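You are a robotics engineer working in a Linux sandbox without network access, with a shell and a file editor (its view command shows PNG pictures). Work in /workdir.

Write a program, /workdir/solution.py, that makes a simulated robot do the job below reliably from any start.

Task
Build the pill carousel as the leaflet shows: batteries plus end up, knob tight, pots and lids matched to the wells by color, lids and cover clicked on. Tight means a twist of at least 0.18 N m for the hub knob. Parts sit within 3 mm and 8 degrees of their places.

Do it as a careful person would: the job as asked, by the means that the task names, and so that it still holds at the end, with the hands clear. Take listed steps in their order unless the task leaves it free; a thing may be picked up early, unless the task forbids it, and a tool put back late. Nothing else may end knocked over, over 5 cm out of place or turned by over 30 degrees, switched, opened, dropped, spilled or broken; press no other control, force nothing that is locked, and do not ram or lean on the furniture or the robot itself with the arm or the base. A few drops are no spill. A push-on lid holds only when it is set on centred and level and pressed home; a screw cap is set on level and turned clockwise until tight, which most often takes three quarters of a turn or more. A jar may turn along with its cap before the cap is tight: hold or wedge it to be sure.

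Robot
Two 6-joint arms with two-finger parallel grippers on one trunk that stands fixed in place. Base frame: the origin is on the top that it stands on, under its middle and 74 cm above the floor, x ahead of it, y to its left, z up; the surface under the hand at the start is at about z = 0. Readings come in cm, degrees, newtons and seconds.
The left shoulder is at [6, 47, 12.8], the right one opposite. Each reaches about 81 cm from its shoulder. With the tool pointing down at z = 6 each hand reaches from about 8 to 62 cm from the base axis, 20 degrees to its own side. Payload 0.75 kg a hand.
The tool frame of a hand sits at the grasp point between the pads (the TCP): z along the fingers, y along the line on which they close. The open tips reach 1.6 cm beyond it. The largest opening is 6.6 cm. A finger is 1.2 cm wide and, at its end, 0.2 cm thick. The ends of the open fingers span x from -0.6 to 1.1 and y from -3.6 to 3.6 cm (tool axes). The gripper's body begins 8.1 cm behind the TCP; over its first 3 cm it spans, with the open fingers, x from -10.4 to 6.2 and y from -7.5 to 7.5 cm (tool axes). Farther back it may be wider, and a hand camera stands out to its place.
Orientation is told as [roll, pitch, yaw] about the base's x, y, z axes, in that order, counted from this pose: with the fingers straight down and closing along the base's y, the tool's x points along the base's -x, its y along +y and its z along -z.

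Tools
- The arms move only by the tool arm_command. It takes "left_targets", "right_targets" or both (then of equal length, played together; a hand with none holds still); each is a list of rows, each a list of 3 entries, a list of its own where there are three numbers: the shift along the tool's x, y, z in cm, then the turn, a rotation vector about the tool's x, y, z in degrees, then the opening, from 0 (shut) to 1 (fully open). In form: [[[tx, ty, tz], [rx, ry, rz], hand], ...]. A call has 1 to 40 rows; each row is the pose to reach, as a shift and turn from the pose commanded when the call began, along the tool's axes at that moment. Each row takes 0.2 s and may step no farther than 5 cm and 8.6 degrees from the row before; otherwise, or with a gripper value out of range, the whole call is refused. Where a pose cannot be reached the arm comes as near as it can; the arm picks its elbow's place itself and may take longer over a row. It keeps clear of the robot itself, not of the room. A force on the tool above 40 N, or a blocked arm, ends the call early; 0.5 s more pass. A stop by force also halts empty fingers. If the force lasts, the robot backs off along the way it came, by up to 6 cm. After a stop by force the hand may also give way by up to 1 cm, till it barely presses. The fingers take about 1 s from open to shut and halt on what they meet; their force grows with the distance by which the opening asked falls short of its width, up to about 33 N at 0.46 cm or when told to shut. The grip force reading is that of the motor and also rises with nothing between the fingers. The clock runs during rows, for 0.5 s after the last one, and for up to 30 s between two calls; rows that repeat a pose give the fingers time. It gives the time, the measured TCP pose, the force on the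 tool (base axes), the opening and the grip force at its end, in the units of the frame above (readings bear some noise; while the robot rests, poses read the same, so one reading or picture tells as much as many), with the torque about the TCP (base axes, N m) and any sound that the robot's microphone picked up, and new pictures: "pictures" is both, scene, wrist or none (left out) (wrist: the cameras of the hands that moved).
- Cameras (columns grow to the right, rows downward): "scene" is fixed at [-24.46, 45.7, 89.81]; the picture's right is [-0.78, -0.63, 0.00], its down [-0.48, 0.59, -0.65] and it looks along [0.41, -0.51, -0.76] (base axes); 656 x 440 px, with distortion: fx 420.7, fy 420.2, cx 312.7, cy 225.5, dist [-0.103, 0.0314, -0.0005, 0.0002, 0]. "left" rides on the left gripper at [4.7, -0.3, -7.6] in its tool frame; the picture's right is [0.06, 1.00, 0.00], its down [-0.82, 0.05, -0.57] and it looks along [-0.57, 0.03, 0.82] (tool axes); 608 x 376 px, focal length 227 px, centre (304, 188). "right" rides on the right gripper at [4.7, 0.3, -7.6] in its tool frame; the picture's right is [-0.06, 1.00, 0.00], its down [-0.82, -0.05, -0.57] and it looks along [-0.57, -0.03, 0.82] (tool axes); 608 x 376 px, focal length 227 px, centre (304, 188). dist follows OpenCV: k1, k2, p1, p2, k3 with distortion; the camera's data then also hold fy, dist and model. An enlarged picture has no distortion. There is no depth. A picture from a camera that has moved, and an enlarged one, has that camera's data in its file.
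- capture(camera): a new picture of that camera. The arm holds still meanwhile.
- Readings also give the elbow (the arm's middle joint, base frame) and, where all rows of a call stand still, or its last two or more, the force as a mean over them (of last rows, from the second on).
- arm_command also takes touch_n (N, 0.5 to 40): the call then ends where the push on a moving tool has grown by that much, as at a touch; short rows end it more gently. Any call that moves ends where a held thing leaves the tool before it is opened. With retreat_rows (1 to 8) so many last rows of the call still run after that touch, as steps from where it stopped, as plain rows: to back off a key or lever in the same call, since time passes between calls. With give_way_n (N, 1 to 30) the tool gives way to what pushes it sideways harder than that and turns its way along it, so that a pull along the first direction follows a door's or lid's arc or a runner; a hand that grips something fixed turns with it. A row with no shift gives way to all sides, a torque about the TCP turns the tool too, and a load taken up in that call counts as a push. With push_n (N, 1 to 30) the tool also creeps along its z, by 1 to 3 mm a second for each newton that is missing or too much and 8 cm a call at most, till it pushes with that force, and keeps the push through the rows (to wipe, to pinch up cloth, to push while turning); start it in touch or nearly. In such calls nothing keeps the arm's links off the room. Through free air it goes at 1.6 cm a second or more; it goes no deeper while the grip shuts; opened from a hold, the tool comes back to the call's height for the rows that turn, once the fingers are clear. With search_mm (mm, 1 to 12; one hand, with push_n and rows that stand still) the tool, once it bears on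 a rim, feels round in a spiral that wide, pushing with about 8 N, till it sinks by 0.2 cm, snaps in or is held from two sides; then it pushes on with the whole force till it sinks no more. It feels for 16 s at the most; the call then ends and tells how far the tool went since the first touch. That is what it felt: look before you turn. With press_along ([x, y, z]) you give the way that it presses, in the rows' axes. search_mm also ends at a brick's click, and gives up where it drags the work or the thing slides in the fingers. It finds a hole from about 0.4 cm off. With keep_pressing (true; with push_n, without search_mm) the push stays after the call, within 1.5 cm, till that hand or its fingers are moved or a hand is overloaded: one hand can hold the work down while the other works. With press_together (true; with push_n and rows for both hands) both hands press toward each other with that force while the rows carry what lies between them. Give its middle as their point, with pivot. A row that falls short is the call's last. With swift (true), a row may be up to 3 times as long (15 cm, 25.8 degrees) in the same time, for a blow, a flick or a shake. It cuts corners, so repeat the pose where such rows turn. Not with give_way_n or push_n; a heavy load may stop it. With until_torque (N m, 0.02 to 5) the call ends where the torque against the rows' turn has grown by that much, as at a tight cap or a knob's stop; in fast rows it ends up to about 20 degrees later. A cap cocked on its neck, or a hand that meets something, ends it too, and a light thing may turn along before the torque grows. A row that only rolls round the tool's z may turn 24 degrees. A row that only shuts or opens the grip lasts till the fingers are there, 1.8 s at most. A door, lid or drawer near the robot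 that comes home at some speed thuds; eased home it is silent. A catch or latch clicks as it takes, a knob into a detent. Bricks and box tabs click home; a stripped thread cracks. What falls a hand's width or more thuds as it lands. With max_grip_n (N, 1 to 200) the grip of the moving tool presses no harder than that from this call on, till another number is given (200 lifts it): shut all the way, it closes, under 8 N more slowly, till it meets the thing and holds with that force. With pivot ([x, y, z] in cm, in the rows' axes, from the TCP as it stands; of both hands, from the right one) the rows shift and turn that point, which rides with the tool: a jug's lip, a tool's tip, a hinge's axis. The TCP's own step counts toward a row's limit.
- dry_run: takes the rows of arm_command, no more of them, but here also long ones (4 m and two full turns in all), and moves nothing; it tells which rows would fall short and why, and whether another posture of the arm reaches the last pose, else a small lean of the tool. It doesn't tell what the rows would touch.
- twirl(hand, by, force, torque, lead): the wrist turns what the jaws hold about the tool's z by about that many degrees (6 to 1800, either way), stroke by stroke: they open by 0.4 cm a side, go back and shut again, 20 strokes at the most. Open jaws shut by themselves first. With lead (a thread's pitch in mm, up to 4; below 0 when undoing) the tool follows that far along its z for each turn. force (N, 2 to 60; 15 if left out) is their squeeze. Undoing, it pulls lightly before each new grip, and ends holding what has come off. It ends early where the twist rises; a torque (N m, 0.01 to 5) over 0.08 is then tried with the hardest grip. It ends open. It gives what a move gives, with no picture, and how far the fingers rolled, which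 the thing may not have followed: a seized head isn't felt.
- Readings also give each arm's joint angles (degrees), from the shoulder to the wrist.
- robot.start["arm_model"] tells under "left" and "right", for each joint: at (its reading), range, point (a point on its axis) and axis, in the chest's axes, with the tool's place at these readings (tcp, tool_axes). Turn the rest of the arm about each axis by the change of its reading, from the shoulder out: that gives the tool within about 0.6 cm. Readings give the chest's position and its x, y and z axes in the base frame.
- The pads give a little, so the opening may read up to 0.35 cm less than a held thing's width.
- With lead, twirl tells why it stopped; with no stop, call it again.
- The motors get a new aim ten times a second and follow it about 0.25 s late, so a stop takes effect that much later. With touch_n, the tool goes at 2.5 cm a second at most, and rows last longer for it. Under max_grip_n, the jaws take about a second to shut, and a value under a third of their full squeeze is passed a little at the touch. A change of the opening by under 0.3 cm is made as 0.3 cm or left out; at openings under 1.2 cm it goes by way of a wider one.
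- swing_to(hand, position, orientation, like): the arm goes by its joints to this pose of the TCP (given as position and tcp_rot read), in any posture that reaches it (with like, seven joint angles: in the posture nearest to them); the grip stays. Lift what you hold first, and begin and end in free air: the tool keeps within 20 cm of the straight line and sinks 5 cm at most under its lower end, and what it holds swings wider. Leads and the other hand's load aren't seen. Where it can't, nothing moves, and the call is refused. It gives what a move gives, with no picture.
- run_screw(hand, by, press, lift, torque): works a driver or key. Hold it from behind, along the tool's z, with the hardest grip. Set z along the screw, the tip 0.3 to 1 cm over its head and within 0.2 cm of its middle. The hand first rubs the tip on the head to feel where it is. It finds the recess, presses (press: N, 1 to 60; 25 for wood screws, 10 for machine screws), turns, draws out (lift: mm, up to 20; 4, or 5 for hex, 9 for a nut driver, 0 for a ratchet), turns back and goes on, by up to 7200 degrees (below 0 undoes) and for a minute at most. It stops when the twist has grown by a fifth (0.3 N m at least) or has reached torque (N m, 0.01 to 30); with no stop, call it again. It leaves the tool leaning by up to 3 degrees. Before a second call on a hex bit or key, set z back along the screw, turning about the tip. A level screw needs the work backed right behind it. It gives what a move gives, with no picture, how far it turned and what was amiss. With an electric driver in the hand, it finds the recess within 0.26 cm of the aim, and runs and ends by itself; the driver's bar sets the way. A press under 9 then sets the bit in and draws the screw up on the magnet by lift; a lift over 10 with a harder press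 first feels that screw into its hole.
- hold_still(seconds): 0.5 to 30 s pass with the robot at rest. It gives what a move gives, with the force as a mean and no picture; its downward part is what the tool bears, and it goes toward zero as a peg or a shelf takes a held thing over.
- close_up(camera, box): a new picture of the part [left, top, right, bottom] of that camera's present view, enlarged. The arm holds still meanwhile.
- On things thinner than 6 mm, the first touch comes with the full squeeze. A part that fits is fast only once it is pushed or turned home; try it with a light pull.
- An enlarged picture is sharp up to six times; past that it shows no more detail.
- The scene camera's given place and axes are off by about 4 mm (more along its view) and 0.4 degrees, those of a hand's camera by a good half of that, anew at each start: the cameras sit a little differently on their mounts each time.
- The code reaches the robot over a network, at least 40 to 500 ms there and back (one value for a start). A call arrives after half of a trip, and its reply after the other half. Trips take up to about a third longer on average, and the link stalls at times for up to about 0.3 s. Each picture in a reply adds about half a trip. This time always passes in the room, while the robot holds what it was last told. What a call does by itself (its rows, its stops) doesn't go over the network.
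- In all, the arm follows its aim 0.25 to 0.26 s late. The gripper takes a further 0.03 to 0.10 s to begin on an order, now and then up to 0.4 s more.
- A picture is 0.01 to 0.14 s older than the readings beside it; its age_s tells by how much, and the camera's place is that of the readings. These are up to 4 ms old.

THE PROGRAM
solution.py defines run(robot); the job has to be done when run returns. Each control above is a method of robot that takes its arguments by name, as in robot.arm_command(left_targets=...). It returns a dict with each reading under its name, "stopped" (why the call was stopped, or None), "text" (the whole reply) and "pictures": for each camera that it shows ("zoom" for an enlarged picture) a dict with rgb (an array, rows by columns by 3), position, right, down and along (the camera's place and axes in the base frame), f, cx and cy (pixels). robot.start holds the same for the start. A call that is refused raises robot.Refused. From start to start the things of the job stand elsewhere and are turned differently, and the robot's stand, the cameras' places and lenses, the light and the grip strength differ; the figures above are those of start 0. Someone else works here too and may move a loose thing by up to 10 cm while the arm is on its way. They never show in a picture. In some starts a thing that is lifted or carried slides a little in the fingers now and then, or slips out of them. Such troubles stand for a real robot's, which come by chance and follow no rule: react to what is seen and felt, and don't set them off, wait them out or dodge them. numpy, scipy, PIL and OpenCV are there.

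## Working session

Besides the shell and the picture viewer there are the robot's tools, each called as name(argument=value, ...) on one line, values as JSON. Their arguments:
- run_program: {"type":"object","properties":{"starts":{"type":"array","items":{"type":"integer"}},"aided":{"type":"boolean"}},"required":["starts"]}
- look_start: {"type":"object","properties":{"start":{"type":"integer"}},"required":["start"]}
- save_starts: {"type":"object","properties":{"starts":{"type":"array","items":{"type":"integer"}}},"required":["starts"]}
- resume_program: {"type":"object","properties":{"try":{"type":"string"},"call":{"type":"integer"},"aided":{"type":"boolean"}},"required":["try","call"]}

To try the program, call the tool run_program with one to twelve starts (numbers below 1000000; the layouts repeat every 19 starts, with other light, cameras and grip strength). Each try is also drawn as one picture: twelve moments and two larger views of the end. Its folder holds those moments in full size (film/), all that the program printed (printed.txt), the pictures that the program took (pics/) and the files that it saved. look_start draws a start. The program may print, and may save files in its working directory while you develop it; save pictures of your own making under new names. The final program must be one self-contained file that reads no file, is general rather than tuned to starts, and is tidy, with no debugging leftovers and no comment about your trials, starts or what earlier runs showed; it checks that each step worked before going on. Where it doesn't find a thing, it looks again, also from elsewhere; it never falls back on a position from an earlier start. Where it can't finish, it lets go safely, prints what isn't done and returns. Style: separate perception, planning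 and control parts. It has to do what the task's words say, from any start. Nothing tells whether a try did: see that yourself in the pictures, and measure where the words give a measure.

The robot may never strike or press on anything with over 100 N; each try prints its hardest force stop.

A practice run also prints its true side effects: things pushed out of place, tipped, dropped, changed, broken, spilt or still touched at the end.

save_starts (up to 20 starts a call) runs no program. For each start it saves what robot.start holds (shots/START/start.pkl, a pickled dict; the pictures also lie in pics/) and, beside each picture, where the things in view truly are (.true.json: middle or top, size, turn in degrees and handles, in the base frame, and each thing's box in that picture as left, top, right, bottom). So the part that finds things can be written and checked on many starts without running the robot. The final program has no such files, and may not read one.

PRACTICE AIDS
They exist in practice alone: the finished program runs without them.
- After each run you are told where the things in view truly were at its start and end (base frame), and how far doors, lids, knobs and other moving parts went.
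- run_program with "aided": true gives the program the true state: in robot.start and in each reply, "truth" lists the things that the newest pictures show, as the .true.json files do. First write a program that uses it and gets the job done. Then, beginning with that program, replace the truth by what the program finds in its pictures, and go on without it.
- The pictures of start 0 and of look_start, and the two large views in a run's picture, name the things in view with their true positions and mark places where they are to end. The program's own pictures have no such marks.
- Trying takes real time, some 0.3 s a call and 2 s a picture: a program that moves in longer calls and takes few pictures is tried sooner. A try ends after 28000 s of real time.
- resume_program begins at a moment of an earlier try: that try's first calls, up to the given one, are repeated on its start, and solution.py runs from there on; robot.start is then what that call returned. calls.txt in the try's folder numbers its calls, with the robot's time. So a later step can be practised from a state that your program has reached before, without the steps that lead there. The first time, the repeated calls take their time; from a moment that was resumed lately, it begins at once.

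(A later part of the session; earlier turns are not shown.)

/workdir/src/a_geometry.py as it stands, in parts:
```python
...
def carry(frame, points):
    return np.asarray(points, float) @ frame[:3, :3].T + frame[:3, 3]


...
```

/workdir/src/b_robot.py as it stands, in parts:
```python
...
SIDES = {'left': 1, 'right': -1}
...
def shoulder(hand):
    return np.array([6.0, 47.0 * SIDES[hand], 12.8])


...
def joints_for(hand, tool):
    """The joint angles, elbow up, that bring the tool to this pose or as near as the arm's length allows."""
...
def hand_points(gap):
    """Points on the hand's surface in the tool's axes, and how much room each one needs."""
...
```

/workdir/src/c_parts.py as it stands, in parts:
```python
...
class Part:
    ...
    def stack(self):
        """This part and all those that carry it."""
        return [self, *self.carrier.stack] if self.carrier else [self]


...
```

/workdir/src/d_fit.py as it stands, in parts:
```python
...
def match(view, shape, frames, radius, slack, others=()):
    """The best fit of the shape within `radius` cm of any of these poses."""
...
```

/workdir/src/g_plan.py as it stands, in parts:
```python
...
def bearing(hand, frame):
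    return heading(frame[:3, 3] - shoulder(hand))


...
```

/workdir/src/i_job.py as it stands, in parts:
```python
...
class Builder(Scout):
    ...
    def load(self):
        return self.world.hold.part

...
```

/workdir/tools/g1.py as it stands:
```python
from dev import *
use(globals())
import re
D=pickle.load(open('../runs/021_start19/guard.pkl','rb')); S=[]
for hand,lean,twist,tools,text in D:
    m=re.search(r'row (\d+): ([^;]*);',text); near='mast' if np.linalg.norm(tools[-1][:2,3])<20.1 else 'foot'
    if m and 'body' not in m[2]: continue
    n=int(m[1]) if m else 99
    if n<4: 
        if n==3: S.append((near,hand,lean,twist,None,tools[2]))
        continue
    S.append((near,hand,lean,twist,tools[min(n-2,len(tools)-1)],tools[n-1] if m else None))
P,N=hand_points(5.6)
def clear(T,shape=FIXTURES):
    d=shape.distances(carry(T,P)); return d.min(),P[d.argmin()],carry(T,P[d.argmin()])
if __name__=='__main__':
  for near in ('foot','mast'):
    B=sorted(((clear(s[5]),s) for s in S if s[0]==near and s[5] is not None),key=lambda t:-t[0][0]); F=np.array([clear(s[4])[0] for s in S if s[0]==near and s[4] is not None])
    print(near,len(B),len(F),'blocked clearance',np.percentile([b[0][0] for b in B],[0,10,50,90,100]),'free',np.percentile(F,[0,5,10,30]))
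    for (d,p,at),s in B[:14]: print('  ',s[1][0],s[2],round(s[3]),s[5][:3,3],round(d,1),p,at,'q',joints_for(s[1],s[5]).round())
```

View /workdir/view/a.png

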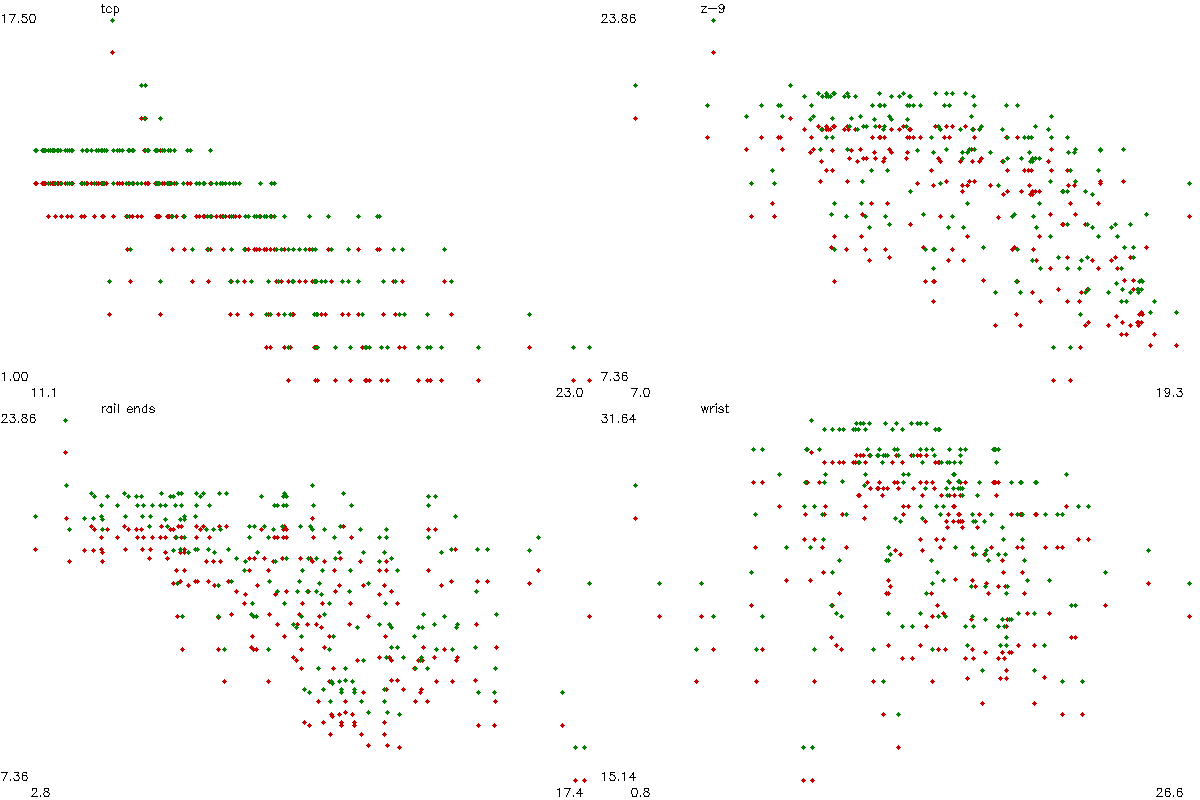

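```bash
cd /workdir/tools && cat > g4.py <<'E'
from g1 import *
from scipy.optimize import differential_evolution
S=[s for s in S if s[0]=='foot']
rows=[(s[1],s[k],k==5,s) for s in S for k in (4,5) if s[k] is not None]
y=np.array([r[2] for r in rows])
def local(h,T,pts):
    p=carry(T,pts)-shoulder(h)*[1,1,0]; p[:,1]*=SIDES[h]; return p
for name,pts in (('all',hand_points(6.6)[0]),('all56',hand_points(5.6)[0]),('nostalk',np.array([p for p in hand_points(6.6)[0] if p[0]<4])),('axis',np.array([[0,0,-z] for z in np.arange(-1.5,20,1.)]))):
    Q=np.array([local(h,T,pts) for h,T,_,_ in rows]); r=np.hypot(Q[...,0],Q[...,1]); z=Q[...,2]
    def score(x,kind):
        if kind=='cyl': d=np.hypot(np.maximum(r-x[0],0),np.maximum(z-x[1],0))
        elif kind=='box': d=np.linalg.norm(np.maximum(np.stack([Q[...,0]-x[0],np.abs(Q[...,1])-x[3],z-x[1]],-1),0),axis=-1)
        else:
            a=np.array([x[0],0]); b=np.array([x[3],x[1]]); t=np.clip(((r-a[0])*(b[0]-a[0])+z*b[1])/((b-a)@(b-a)),0,1); d=np.hypot(r-a[0]-t*(b[0]-a[0]),z-t*b[1])
        return d.min(1)-x[2]
    for kind in ('cyl','box','cone'):
        res=differential_evolution(lambda x:np.mean(np.log1p(np.exp(np.clip(3*score(x,kind)*np.where(y,1,-1),-30,6)))),[(0,14),(0,14),(0,12),(0,14)],seed=1,maxiter=25,popsize=8,polish=False)
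        s=score(res.x,kind); print(name,kind,res.x,round(res.fun,3),'false free',int(((s>0)&y).sum()),'max',s[y].max().round(1),'false block',int(((s<0)&~y).sum()),'min',s[~y].min().round(1),flush=True)
E
python g4.py | cut -c1-200
```

```text
all cyl [10.5   8.    0.55  6.64] 0.37 false free 42 max 5.7 false block 57 min -0.5
all box [10.23  8.17  0.17  9.92] 0.471 false free 35 max 5.8 false block 107 min -0.2
all cone [0.24 7.24 1.53 9.69] 0.376 false free 52 max 5.6 false block 52 min -1.4
all56 cyl [10.89  8.03  0.5   1.28] 0.38 false free 45 max 5.7 false block 58 min -0.5
all56 box [10.4   8.17  0.18 10.35] 0.476 false free 33 max 5.8 false block 111 min -0.2
all56 cone [ 0.29  7.19  1.52 10.02] 0.384 false free 58 max 5.6 false block 49 min -1.3
nostalk cyl [10.52  8.04  0.59 12.09] 0.394 false free 37 max 5.6 false block 58 min -0.6
nostalk box [10.28  8.16  0.15 10.4 ] 0.469 false free 36 max 5.9 false block 109 min -0.2
nostalk cone [1.09 7.15 1.67 9.66] 0.399 false free 47 max 5.6 false block 52 min -1.5
axis cyl [13.73  5.9   2.9   8.12] 0.734 false free 56 max 6.1 false block 84 min -2.9
axis box [9.24 3.54 6.03 8.26] 0.929 false free 88 max 5.5 false block 76 min -4.2
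axis cone [ 1.55  5.04  3.95 12.94] 0.683 false free 62 max 6.0 false block 78 min -3.9
```

```bash
cd /workdir/tools && cat > g5.py <<'E'
from g1 import *
from scipy.optimize import differential_evolution
S=[s for s in S if s[0]=='foot']
rows=[(s[1],s[k],k==5,s) for s in S for k in (4,5) if s[k] is not None]
y=np.array([r[2] for r in rows]); R=np.array([r[1][:3,:3] for r in rows]); t=np.array([r[1][:3,3]-shoulder(r[0])*[1,1,0] for r in rows])
zs=np.linspace(0,1,7)
def score(x):
    Rr,H,m,xt0,xt1,yt,xb0,xb1,yb=x
    pts=[(a+(b-a)*s,sg*(yt+(yb-yt)*s),1.7-7*s) for a,b in ((xt0,xb0),(xt1,xb1),((xt0+xt1)/2,0)) for s in zs for sg in (-1,1)]+[(a,b,-7.5) for a in (-2.6,2.6) for b in (-7.5,0,7.5)]+[(-11,b,-9.6) for b in (-2.6,2.6)]+[(6,0,-7.3)]
    Q=np.einsum('nij,pj->npi',R,np.array(pts))+t[:,None]; r=np.hypot(Q[...,0],Q[...,1])-Rr; z=Q[...,2]-H
    return (np.hypot(np.maximum(r,0),np.maximum(z,0))+np.minimum(np.maximum(r,z),0)).min(1)-m
res=differential_evolution(lambda x:np.mean(np.log1p(np.exp(np.clip(4*score(x)*np.where(y,1,-1),-30,5)))),[(6,13),(4,12),(0,3),(-4,0),(0,4),(2,8),(-5,0),(0,5),(3,8)],seed=1,maxiter=60,popsize=8,polish=False)
s=score(res.x); print(res.x,round(res.fun,3),'false free',int(((s>0)&y).sum()),np.sort(s[y])[::-1][:12].round(1),'false block',int(((s<0)&~y).sum()),np.sort(s[~y])[:12].round(1))
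for k in np.argsort(-s*y)[:8]: r=rows[k]; print(r[0],r[3][2],round(r[3][3]),r[1][:3,3],round(bearing(r[0],r[1])),s[k].round(1),joints_for(r[0],r[1]).round())
for k in np.argsort(s*~y)[:8]: r=rows[k]; print(r[0],r[3][2],round(r[3][3]),r[1][:3,3],round(bearing(r[0],r[1])),s[k].round(1),joints_for(r[0],r[1]).round())
E
python g5.py | cut -c1-250
```

```text
[10.    7.14  1.37 -0.65  1.52  3.88 -2.76  2.65  6.17] 0.353 false free 42 [5.3 3.9 2.3 2.3 1.9 0.9 0.9 0.9 0.7 0.7 0.6 0.4] false block 49 [-0.9 -0.7 -0.6 -0.6 -0.6 -0.6 -0.6 -0.5 -0.5 -0.5 -0.4 -0.4]
left 45 -39 [16.07 54.78 16.  ] 38 5.3 [-117.  -53.  154.   40.  101. -117.]
left 45 -1 [17.6 53.6 13. ] 30 3.9 [ 165.  -82.  164.   16.  141. -157.]
right 45 -49 [ 19.4  -47.86  13.  ] -4 2.3 [ 65. -43. 156. -39.  92. 125.]
left 45 6 [27.18 55.92  1.  ] 23 2.3 [ -14.  -13.  174. -155.   26.  169.]
left 45 -5 [23.8  33.02  1.  ] -38 1.9 [  29.  -14.  174.  157.   26. -169.]
left 45 13 [16.35 34.52  8.5 ] -50 0.9 [102. -66. 171. -46.  61.  82.]
right 45 -3 [ 13.2  -32.81   8.5 ] 63 0.9 [ 87. -77. 172. -27.  46.  39.]
left 45 55 [19.6 44.9 11.5] -9 0.9 [ 73. -37. 156. -38.  87. 130.]
left 0 -49 [14.49 32.63  1.  ] -59 -0.9 [ 59. -18. 156.  -0.  42. -49.]
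left -20 -79 [11.99 32.13  4.  ] -68 -0.7 [ 89. -18. 151. -20.  60. -46.]
left 10 -119 [ 6.93 30.91  4.  ] -87 -0.6 [  77.  -21.  151.    9.   56. -134.]
left -20 56 [16.38 58.38  5.5 ] 48 -0.6 [-64. -17. 147.  14.  67.  33.]
left 45 -2 [21.62 38.49  7.  ] -29 -0.6 [ 22. -65. 174.  14.  27. -18.]
right 10 -55 [ 12.92 -30.55   2.5 ] 67 -0.6 [ 77. -22. 155. -13.  43.  75.]
left -30 5 [17.85 42.51  1.  ] -21 -0.6 [ 18.  -1. 146.   2.  65.   2.]
left 10 -136 [19.52 43.33  8.5 ] -15 -0.5 [   7.  -31.  147.    6.   71. -147.]
```

```bash
cd /workdir && python - <<'E'
import pickle,re,glob,collections
for f in sorted(glob.glob('runs/01[5-8]*/log.pkl')+glob.glob('runs/020*/log.pkl')):
    L=pickle.load(open(f,'rb')); o=[(k,m) for k,(n,a,r) in enumerate(L) for m in re.findall(r'out of reach.*?\(row \d+: (.*)\)',r.get('text',''))]
    if o: print(f,len(o),o[:3])
c=collections.Counter()
for f in glob.glob('runs/020*/log.pkl')+glob.glob('runs/017*/log.pkl'):
    for n,a,r in pickle.load(open(f,'rb'))[1:]:
        for l in r.get('text','').splitlines():
            if not re.match(r'(left_|right_|time_s|chest)',l): c[re.sub(r'[-\d.]+','#',l)[:150]]+=1
for k,v in c.most_common(22): print(v,k)
E
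grep -E "^\[(4[4-9]|5[0-6]) " runs/020_start20/notes.txt | grep -vE "cand|found" | tail -12| cut -c1-200;  grep -E "^\[(14[0-9]|150) " runs/020_start19/notes.txt | cut -c1-200; grep -n "yellow lid" runs/020_start31/notes.txt | grep -vE "audit" | tail -22 | cut -c1-200
```

```text
runs/015_start6/log.pkl 2 [(437, 'joint 5 at its end (1 is at the shoulder); short by 0.1 cm and 4.0 degrees'), (440, 'joint 5 at its end (1 is at the shoulder); short by 0.6 cm and 0.0 degrees')]
runs/020_start19/log.pkl 9 [(266, "the arm would meet the robot's body; short by 0.6 cm and 0.0 degrees"), (267, "the arm would meet the robot's body; short by 0.5 cm and 2.0 degrees"), (268, "the arm would meet the robot's body; short by 0.3 cm and 1.0 degrees")]
runs/020_start20/log.pkl 38 [(89, "the arm would meet the robot's body; short by 0.8 cm and 0.0 degrees"), (90, "the arm would meet the robot's body; short by 0.9 cm and 2.0 degrees"), (93, "the arm would meet the robot's body; short by 0.6 cm and 0.0 degrees")]
1658 left joints allow a turn about the tool's z of: [#, #]
1086 right joints allow a turn about the tool's z of: [#, #]
750 # times; it has an f, cx and cy of its own
28 heard: snap
19 left hand out of reach, approached as far as the arm can: row # (row #: joint # at its end (# is at the shoulder); short by # cm and # degrees)
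13 left hand out of reach, approached as far as the arm can: row # (row #: the arm would meet the robot's body; short by # cm and # degrees)
9 right hand out of reach, approached as far as the arm can: row # (row #: the arm would meet the robot's body; short by # cm and # degrees)
3 left hand out of reach, approached as far as the arm can: row # (row #: the arm can't take that pose from this posture; short by # cm and # degrees)
3 left hand out of reach, approached as far as the arm can: row # (row #: the arm is stretched; short by # cm and # degrees)
3 stopped in row # (left hand): the torque grew by the amount asked; the commanded pose is now the measured one
1 stopped in row # (right hand): the torque grew by the amount asked; the commanded pose is now the measured one
[48 p21 143s]    line up 0 [-0.06 -0.  ]
[49 p21 144s]    slide off [-0.11  0.08  0.01] F [-2.1, 2.8, -1.6]
[50 p21 145s]    gripped battery gap 2.44 26.10 off [-0.07  0.03  0.02]
[51 p21 148s]    travel left miss [-0.17  0.64 -0.89 -0.09  0.39 -0.25] bias [ 0.    0.01  0.11  0.   -0.05  0.  ]
[52 p22 149s]      verify firm 0.72 free 0.72
[52 p22 149s]    in hand battery sup 0.72 228 firm pos [0.1  0.01 4.64] moved [-0.01  0.01 -0.08] [-0.09  0.09 -0.  ] tint [30.    0.18  0.47]
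[52 p22 150s]    observe base left sup 0.74 465 miss [ 0.38 -0.03 -0.98] [-1.18 -4.65  0.02] sur 10.46 now [32.35 11.42  3.15] tint None
[53 p22 153s]    travel left miss [ 0.02  0.3  -0.23 -0.07  0.02  0.02] bias [0.   0.11 0.01 0.   0.03 0.  ]
[54 p23 153s]    observe base left sup 0.79 135 miss [-0.02  0.11  0.18] [ 0.07  0.11 -8.  ] sur 1.17 now [32.34 11.53  3.16] tint [234.55   0.06   0.36]
[54 p23 153s] MISHAP the base was not where it had been 
[56 p23 156s]    slide off [ 0.01  0.05 -0.16] F [1.1, -1.8, -0.1]
[56 p23 156s] MOVE battery left cost 0.50 lean 0.16 twist False 0.70 play 0.00 0.90 stop None
[140 p40 362s]    gripped bushing gap 1.67 33.00 off [ 0.08  0.01 -0.03]
[141 p40 366s]    travel left miss [-0.16  0.1  -0.02 -0.31  0.11  0.09] bias [ 0.    0.16 -0.14  0.    0.1   0.  ]
[142 p41 367s]      verify firm 0.78 free 0.79
[142 p41 367s]    in hand bushing sup 0.78 146 firm pos [-0.61  0.16  3.56] moved [-0.17  0.16  0.16] [-0.62 -1.84 -0.18] tint [43.33  0.78  0.18]
[142 p41 367s]    observe base left sup 0.00 0 miss [0. 0. 0.] [0. 0. 0.] sur inf now [ 25.77   3.4  -89.35] tint None
[142 p41 367s]    observe cover left sup 0.00 0 miss [0. 0. 0.] [0. 0. 0.] sur inf now [  13.73    0.04 -179.96] tint None
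[143 p41 370s]    travel left miss [ 0.1  -0.15  0.14 -0.22 -0.44  0.08] bias [ 0.    0.18 -0.14  0.    0.13  0.  ]
[144 p42 371s]    observe base left sup 0.62 209 miss [0.02 0.08 0.01] [-0.67 -0.87  1.17] sur 1.02 now [ 25.79   3.48 -88.45] tint [218.82   0.2    0.33]
[144 p42 371s] MISHAP the base was not where it had been heard: snap
[146 p42 373s]    slide off [-0.03  0.06 -0.17] F [0.7, -0.9, -1.1]
[146 p42 373s] MOVE bushing left cost 0.40 lean 21.76 twist False 51.76 play 0.00 0.90 stop None
[147 p42 376s]    travel left miss [-0.02  0.08  0.25 -0.22 -0.07  0.08] bias [ 0.    0.15 -0.11  0.    0.04  0.  ]
[148 p43 378s]      verify firm 0.77 free 0.78
[148 p43 378s]    in hand bushing sup 0.77 151 firm pos [-0.63  0.17  3.56] moved [-0.19  0.16  0.16] [-0.69 -1.92 -0.08] tint [41.14  0.83  0.16]
[148 p43 378s]    observe base left sup 0.00 0 miss [0. 0. 0.] [0. 0. 0.] sur inf now [ 25.79   3.48 -88.45] tint None
[148 p43 378s]    observe cover left sup 0.00 0 miss [0. 0. 0.] [0. 0. 0.] sur inf now [  13.73    0.04 -179.96] tint None
[149 p43 381s]    travel left miss [-0.04  0.15 -0.29 -0.24  0.19  0.08] bias [ 0.    0.17 -0.06  0.    0.02  0.  ]
[150 p44 382s]    observe base left sup 0.63 212 miss [0.01 0.   0.02] [-0.5  -0.88  0.26] sur 1.06 now [ 25.8    3.49 -88.44] tint [214.     0.2    0.29]
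[150 p44 382s] MISHAP the base was not where it had been heard: snap
98:[44 p20 95s] found yellow lid [ 47.49 -12.94   0.02] sup 0.80 [49.71  0.75  0.91]
637:[410 p86 842s] CHECKPOINT 410 yellow lid
638:[410 p86 845s] MOVE yellow lid right cost 3.89 lean 0.00 twist 5.45 -2.38 play 0.90 0.90 stop [16.5 -1.5]
641:[413 p87 852s]    observe yellow lid right sup 0.00 158 miss [0. 0. 0.] [ 0. -0.  0.] sur inf now [ 47.37 -12.82   0.02] tint [31.9   0.43  0.72]
642:[413 p87 852s] MISHAP the yellow lid is not where it was heard: snap
644:[414 p87 853s] SEARCH yellow lid [ 47.37 -12.82]
647:[417 p88 856s] found yellow lid [ 39.32 -13.5    0.59] sup 0.61 [48.07  0.78  0.89]
648:[417 p88 860s] MOVE yellow lid right cost 3.98 lean 0.00 twist 30.31 -2.38 play 0.90 0.90 stop [16.5 -1.5]
650:[419 p89 864s]    observe yellow lid right sup 0.70 160 miss [-0.17 -0.09  0.23] [ 0.17 -0.22 -0.01] sur 1.51 now [ 39.19 -13.52   0.58] tint [48.61  0.78  0.8 ]
654:[422 p89 869s]    gripped yellow lid gap 4.26 33.10 off [-0.02  0.06  0.04]
657:[424 p90 874s]    in hand yellow lid sup 0.74 274 firm pos [0.23 0.12 1.95] moved [-0.02  0.12 -0.09] [0.14 0.39 0.02] tint [47.74  0.83  0.44]
660:[428 p90 882s] MOVE yellow lid left cost 0.77 lean 0.00 twist 2.61 29.83 play 0.90 0.35 stop None
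663:[431 p91 890s]    observe yellow lid left sup 0.73 160 miss [-0.09  0.18  0.45] [-0.56  0.36  0.  ] sur 2.95 now [16.29 -1.29 -0.32] tint [49.93  0.81  0.72]
667:[434 p91 895s]    gripped yellow lid gap 4.28 32.90 off [ 0.07 -0.06 -0.11]
670:[436 p92 902s]    in hand yellow lid sup 0.77 286 firm pos [ 0.34 -0.07  1.61] moved [ 0.07 -0.06 -0.27] [0.34 0.12 0.01] tint [48.85  0.7   0.64]
675:[438 p93 907s]    in hand yellow lid sup 0.76 285 firm pos [ 0.33 -0.07  1.61] moved [ 0.07 -0.07 -0.27] [ 0.38 -0.07  0.03] tint [48.65  0.69  0.63]
681:[440 p93 913s]    ENTRY yellow lid 0.55 -0.55 [35.37 15.53  5.6 ] F [1.0, -1.8, -0.8] stretch 46.19 
682:[440 p93 913s]    HOME yellow lid [-0.15  0.13  0.35]
687:[444 p94 919s]    seated yellow lid sup 0.80 239 True [ 0.07 -0.03  0.38] 0.09
688:[444 p94 919s]    FITTED yellow lid [ 0.03  0.09 -0.  ] 0.30
912:[597 p119 1228s]    observe yellow lid left sup 0.70 111 miss [-0.17  0.    0.59] [ 0.34 -0.23  0.  ] sur 1.87 now [0.03 0.09 0.3 ] tint [48.3   0.69  0.91]
```

```bash
cd /workdir && wc -l src/*.py && cat src/a_geometry.py src/b_robot.py
```

```text
   206 src/a_geometry.py
   118 src/b_robot.py
   128 src/c_parts.py
   279 src/d_fit.py
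   102 src/e_belief.py
   258 src/f_sight.py
   261 src/g_plan.py
   198 src/h_control.py
   531 src/i_job.py
  2081 total
import contextlib
import itertools
import math
import re
from dataclasses import dataclass

import cv2
import numpy as np
from scipy.optimize import linear_sum_assignment
from scipy.spatial import ConvexHull
from scipy.spatial.transform import Rotation

# ======================================================================================
# Geometry. Lengths are in cm, angles in degrees, poses are 4 x 4 matrices.
# ======================================================================================

UP = np.array([0.0, 0.0, 1.0])
UPRIGHT = np.eye(4)
TOOL_DOWN = np.diag([-1.0, 1.0, -1.0])


def pose(rotation=None, position=None):
    matrix = np.eye(4)
    if rotation is not None:
        matrix[:3, :3] = rotation
    if position is not None:
        matrix[:3, 3] = position
    return matrix


def inverse(frame):
    return pose(frame[:3, :3].T, -frame[:3, :3].T @ frame[:3, 3])


def carry(frame, points):
    return np.asarray(points, float) @ frame[:3, :3].T + frame[:3, 3]


def turn(vector):
    return Rotation.from_rotvec(vector, degrees=True).as_matrix()


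def turn_vector(rotation):
    return Rotation.from_matrix(rotation).as_rotvec(degrees=True)


def turn_between(a, b):
    """The smallest rotation that takes direction a to direction b."""
    axis = np.cross(a, b)
    size = np.linalg.norm(axis)
    if size < 1e-9:
        return np.eye(3) if a @ b > 0 else turn([180, 0, 0])
    return turn(axis / size * math.degrees(math.atan2(size, a @ b)))


def standing(x, y, z=0.0, yaw=0.0):
    return pose(turn([0, 0, yaw]), [x, y, z])


def shifted(frame, shift):
    return pose(frame[:3, :3], frame[:3, 3] + shift)


def spun(frame, angle):
    """A pose turned about the upright through its origin."""
    return pose(turn([0, 0, angle]) @ frame[:3, :3], frame[:3, 3])


def heading(vector):
    return math.degrees(math.atan2(vector[1], vector[0]))


def is_lying(frame):
    return abs(frame[2, 2]) < 0.7


def yaw_of(frame):
    return heading(frame[:3, 2 if is_lying(frame) else 0])


def tilt_of(frame):
    return angle_between(frame[:3, 2], UP)


def angle_between(a, b):
    return math.degrees(math.atan2(np.linalg.norm(np.cross(a, b)), np.dot(a, b)))


def wrap(angle, period=360.0):
    return (angle + period / 2) % period - period / 2


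def unit(vector):
    return vector / np.linalg.norm(vector, axis=-1, keepdims=True)


def distance(a, b):
    """How far apart two poses are, seen from above."""
    return float(np.linalg.norm(a[:2, 3] - b[:2, 3]))


def angle_apart(a, b):
    return float(np.linalg.norm(turn_vector(b[:3, :3] @ a[:3, :3].T)))


def between(a, b, share):
    return pose(turn(share * turn_vector(b[:3, :3] @ a[:3, :3].T)) @ a[:3, :3], a[:3, 3] + share * (b[:3, 3] - a[:3, 3]))


def steps_between(a, b, stride, swing=8.0):
    """Poses in a straight line after a, up to and with b, no more than `stride` cm and `swing` degrees apart."""
    count = max(1, math.ceil(max(np.linalg.norm(b[:3, 3] - a[:3, 3]) / stride, angle_apart(a, b) / swing)))
    return [between(a, b, k / count) for k in range(1, count + 1)]


class Shape:
    """A part as upright tubes and convex blocks, with the edges that show in a picture."""

    def __init__(self):
        self.rings, self.walls, self.lines, self.tubes, self.hulls = [], [], [], [], []

    def ring(self, radius, z, at=(0, 0)):
        self.rings.append((*at, radius, z))
        return self

    def wall(self, radius, low, high, at=(0, 0)):
        self.walls.append((*at, radius, low, high))
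        return self

    def line(self, a, b):
        self.lines.append((np.array(a, float), np.array(b, float)))
        return self

    def solid_tube(self, inner, outer, low, high, at=(0, 0)):
        self.tubes.append((*at, inner, outer, low, high))
        return self

    def solid_hull(self, corners):
        self.hulls.append(np.unique(ConvexHull(corners).equations.round(6), axis=0))
        return self

    def solid_box(self, low, high):
        return self.solid_hull(list(itertools.product(*zip(low, high))))

    def tube(self, inner, outer, low, high, at=(0, 0)):
        self.solid_tube(inner, outer, low, high, at).wall(outer, low, high, at)
        self.ring(outer, low, at).ring(outer, high, at)
        return self.ring(inner, high, at) if inner else self

    def box(self, low, high):
        corners = list(itertools.product(*zip(low, high)))
        for a, b in itertools.combinations(corners, 2):
            if sum(i != j for i, j in zip(a, b)) == 1:
                self.line(a, b)
        return self.solid_box(low, high)

    def edges(self, eye, step):
        """Points along the edges, about a step apart, and the edges' directions there."""
        points, directions = [], []
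        for x, y, radius, z in self.rings:
            a = np.linspace(0, 2 * np.pi, max(12, int(2 * np.pi * radius / step)), endpoint=False)
            points.append(np.c_[x + radius * np.cos(a), y + radius * np.sin(a), np.full(len(a), z)])
            directions.append(np.c_[-np.sin(a), np.cos(a), np.zeros(len(a))])
        lines = list(self.lines)
        for x, y, radius, low, high in self.walls:
            away = math.hypot(eye[0] - x, eye[1] - y)
            for side in (-1, 1) if away > 1.3 * radius else ():
                a = math.atan2(eye[1] - y, eye[0] - x) + side * math.acos(radius / away)
                foot = np.array([x + radius * math.cos(a), y + radius * math.sin(a), 0])
                lines.append((foot + low * UP, foot + high * UP))
        for a, b in lines:
            count = max(1, int(np.linalg.norm(b - a) / step))
            points.append(a + np.outer((np.arange(count) + 0.5) / count, b - a))
            directions.append(np.tile(unit(b - a), (count, 1)))
        return np.vstack(points), np.vstack(directions)

    def hides(self, points, eye, margin=-0.02):
        """Which points the solids, grown by the margin, hide from the eye."""
        rays = eye - points
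        rays[np.abs(rays) < 1e-9] = 1e-9
        hidden = np.zeros(len(points), bool)
        for x, y, inner, outer, low, high in self.tubes:
            ends = (np.array([[low - margin], [high + margin]]) - points[:, 2]) / rays[:, 2]
            first, last = np.clip(ends.min(0), 0, 1), np.clip(ends.max(0), 0, 1)
            start, way = points[:, :2] - (x, y), rays[:, :2]
            nearest = np.clip(-(start * way).sum(1) / (way * way).sum(1), first, last)
            away = [np.linalg.norm(start + way * t[:, None], axis=1) for t in (nearest, first, last)]
            hidden |= (last > first) & (away[0] < outer + margin) & (np.maximum(away[1], away[2]) > inner - margin)
        for planes in self.hulls:
            slope = rays @ planes[:, :3].T + 1e-12
            crossing = (margin - points @ planes[:, :3].T - planes[:, 3]) / slope
            hidden |= np.where(slope > 0, crossing, 1).min(1, initial=1) > np.where(slope < 0, crossing, 0).max(1, initial=0)
        return hidden

    def distances(self, points):
        """How far the points are from the solids; below zero inside them."""
        nearest = np.full(len(points), np.inf)
        for x, y, inner, outer, low, high in self.tubes:
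            away = np.hypot(points[:, 0] - x, points[:, 1] - y)
            across = np.maximum(away - outer, inner - away) if inner else away - outer
            along = np.maximum(points[:, 2] - high, low - points[:, 2])
            outside = np.hypot(np.maximum(across, 0), np.maximum(along, 0))
            nearest = np.minimum(nearest, outside + np.minimum(np.maximum(across, along), 0))
        for planes in self.hulls:
            nearest = np.minimum(nearest, (points @ planes[:, :3].T + planes[:, 3]).max(1))
        return nearest


# ======================================================================================
# The robot's build.
# ======================================================================================

SIDES = {'left': 1, 'right': -1}
UPPER_ARM, FOREARM, HAND = np.array([6.0, 0.0, 30.0]), 30.0, 19.97
JOINT_RANGE = np.array([[-175, 175], [-104, 70], [2, 178], [-175, 175], [-105, 126], [-175, 175]], float)
WIDEST, TIP = 6.6, 1.7
MOUNTS = {'left': pose(turn([-28.07, -26.45, 83.65]), [4.70, -0.28, -7.555]),
          'right': pose(turn([-26.88, -28.53, 90.22]), [4.70, 0.28, -7.555])}


def shoulder(hand):
    return np.array([6.0, 47.0 * SIDES[hand], 12.8])


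def spin(axis, angle):
    c, s = math.cos(math.radians(angle)), math.sin(math.radians(angle))
    i, j = (axis + 1) % 3, (axis + 2) % 3
    matrix = np.eye(3)
    matrix[i, i], matrix[i, j], matrix[j, i], matrix[j, j] = c, -s, s, c
    return matrix


def arm_links(hand, joints):
    """The elbow, the wrist and the tool's pose at these six joint angles."""
    side = SIDES[hand]
    axes = spin(2, -side * joints[0]) @ spin(1, joints[1])
    elbow = shoulder(hand) + axes @ UPPER_ARM
    axes = axes @ spin(1, joints[2] - 90)
    wrist = elbow + FOREARM * axes[:, 0]
    axes = axes @ spin(0, -side * joints[3]) @ spin(1, joints[4]) @ spin(0, -side * joints[5])
    return elbow, wrist, pose(axes @ spin(1, 90), wrist + HAND * axes[:, 0])


def tool_at(hand, joints):
    return arm_links(hand, joints)[2]


def stretch(hand, tool):
    """How far the wrist is from the shoulder."""
    return float(np.linalg.norm(tool[:3, 3] - HAND * tool[:3, 2] - shoulder(hand)))


def joints_for(hand, tool):
    """The joint angles, elbow up, that bring the tool to this pose or as near as the arm's length allows."""
    side, upper = SIDES[hand], np.linalg.norm(UPPER_ARM)
    wrist = tool[:3, 3] - HAND * tool[:3, 2] - shoulder(hand)
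    out, span = math.hypot(wrist[0], wrist[1]), np.linalg.norm(wrist)
    rise = math.atan2(out, wrist[2]) - math.acos(np.clip((upper ** 2 + span ** 2 - FOREARM ** 2) / (2 * upper * span), -1, 1))
    drop = math.degrees(math.atan2(upper * math.cos(rise) - wrist[2], out - upper * math.sin(rise)))
    lift = math.degrees(rise - math.atan2(UPPER_ARM[0], UPPER_ARM[2]))
    m = (spin(2, heading(wrist)) @ spin(1, drop)).T @ tool[:3, :3] @ spin(1, -90)
    roll, pitch, twist = np.degrees([math.atan2(m[1, 0], -m[2, 0]), math.acos(np.clip(m[0, 0], -1, 1)),
                                     math.atan2(m[0, 1], m[0, 2])])
    return np.array([-side * heading(wrist), lift, drop + 90 - lift, -side * roll, pitch, -side * twist])


def gravity_load(hand, joints):
    """Roughly, the share of the arm's weight that twists each joint."""
    elbow, wrist, tool = arm_links(hand, joints)
    out = np.array([math.cos(math.radians(joints[0])), -SIDES[hand] * math.sin(math.radians(joints[0])), 0])
    upper, fore, grip = (elbow - shoulder(hand)) @ out, (wrist - elbow) @ out, (tool[:3, 3] - wrist) @ out
    return np.array([0, 2.1 * upper + 1.2 * fore + 0.4 * grip, 1.2 * fore + 0.4 * grip, 0, 0.4 * grip, 0]) / 30


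def pointing(yaw, lean=0.0):
    """The tool's axes with the fingers leaning away from the camera's side."""
    return spin(2, yaw) @ spin(1, -lean) @ TOOL_DOWN


def lowest_tip(tool):
    """The point of the shut fingers, in the tool's axes, that touches a level top first."""
    return np.array([0.3 - 0.55 * np.clip(tool[2, 0] / 0.09, -1, 1), 0, TIP - 0.05])


def fingers_shape(gap):
    """The two fingers and their slides, a little generous, in the tool's axes."""
    wedge = np.array([[0.9, 0, 1.95], [-0.2, 0, 1.95], [0.9, 0.3, 1.95], [-0.2, 0.3, 1.95], [1.9, 0.3, -3], [1.9, 2.6, -3],
                      [-3.7, 0.7, -5.1], [-3.7, 2.6, -5.1], [0, 0.7, -6], [1.9, 2.6, -6]])
    slide = np.array([[x, y, z] for x, z in [(1.8, -2.9), (2.9, -3.6), (3.4, -5), (3, -6.2), (-3.7, -6.2), (-3.7, -5.1)]
                      for y in (0.7, 4.4)])
    shape = Shape()
    for side, corners in itertools.product((-1, 1), (wedge, slide)):
        shape.solid_hull((corners + [0, gap / 2, 0]) * [1, side, 1])
    return shape


def hand_points(gap):
    """Points on the hand's surface in the tool's axes, and how much room each one needs."""
    points = []
    for back in (0, 0.4, 0.8, 1.3, 1.9, 2.6, 3.4, 4.4):
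        for x in np.linspace(-0.4 - 0.5 * back, 0.9 + 0.2 * back, 5):
            points += [(x, gap / 2 + y, TIP - back) for y in (0, 0.22 + 0.45 * back)]
    points += [(x, gap / 2 + y, z) for x, z in ((-3.7, -5.1), (-1, -3.6), (1.8, -2.9), (3.2, -4), (3.2, -7), (-3.7, -7))
               for y in (0.5, 1.8, 3.1)]
    points += [(x, -y, z) for x, y, z in points]
    rail = itertools.product((-2.6, 0, 2.6), np.linspace(-7.5, 7.5, 9), (-7.7, -10.2))
    camera = itertools.product((4.5, 6.3), (-1.2, 1.2), (-7.2, -9.5))
    bracket = [(x, y, z) for x, z in ((-4.5, -8.7), (-7, -11), (-9, -10.2), (-10.8, -9.6), (-12.2, -12), (-8.5, -14.2))
               for y in (-2.6, 0, 2.6)]
    wrist = [(*(4.5 * spin(2, angle)[:2, 0]), z) for angle in range(0, 360, 45) for z in (-13.5, -18, -22)]
    points += [*rail, *camera, *bracket, *wrist]
    points = np.array(points)
    return points, np.clip(0.1 + 0.07 * (TIP - points[:, 2]), 0.1, 0.9)


def fixtures_shape():
    """The robot's mast and the feet of its arms."""
    shape = Shape().solid_tube(0, 5.4, 0, 4.5).solid_tube(0, 3.8, 0, 11).solid_tube(0, 5.3, 0, 60, (-4, 0))
    for hand in SIDES:
        shape.solid_tube(0, 10.2, 0, 1.2, shoulder(hand)[:2]).solid_tube(0, 6.8, 0, 16, shoulder(hand)[:2])
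    return shape


FIXTURES = fixtures_shape()
```

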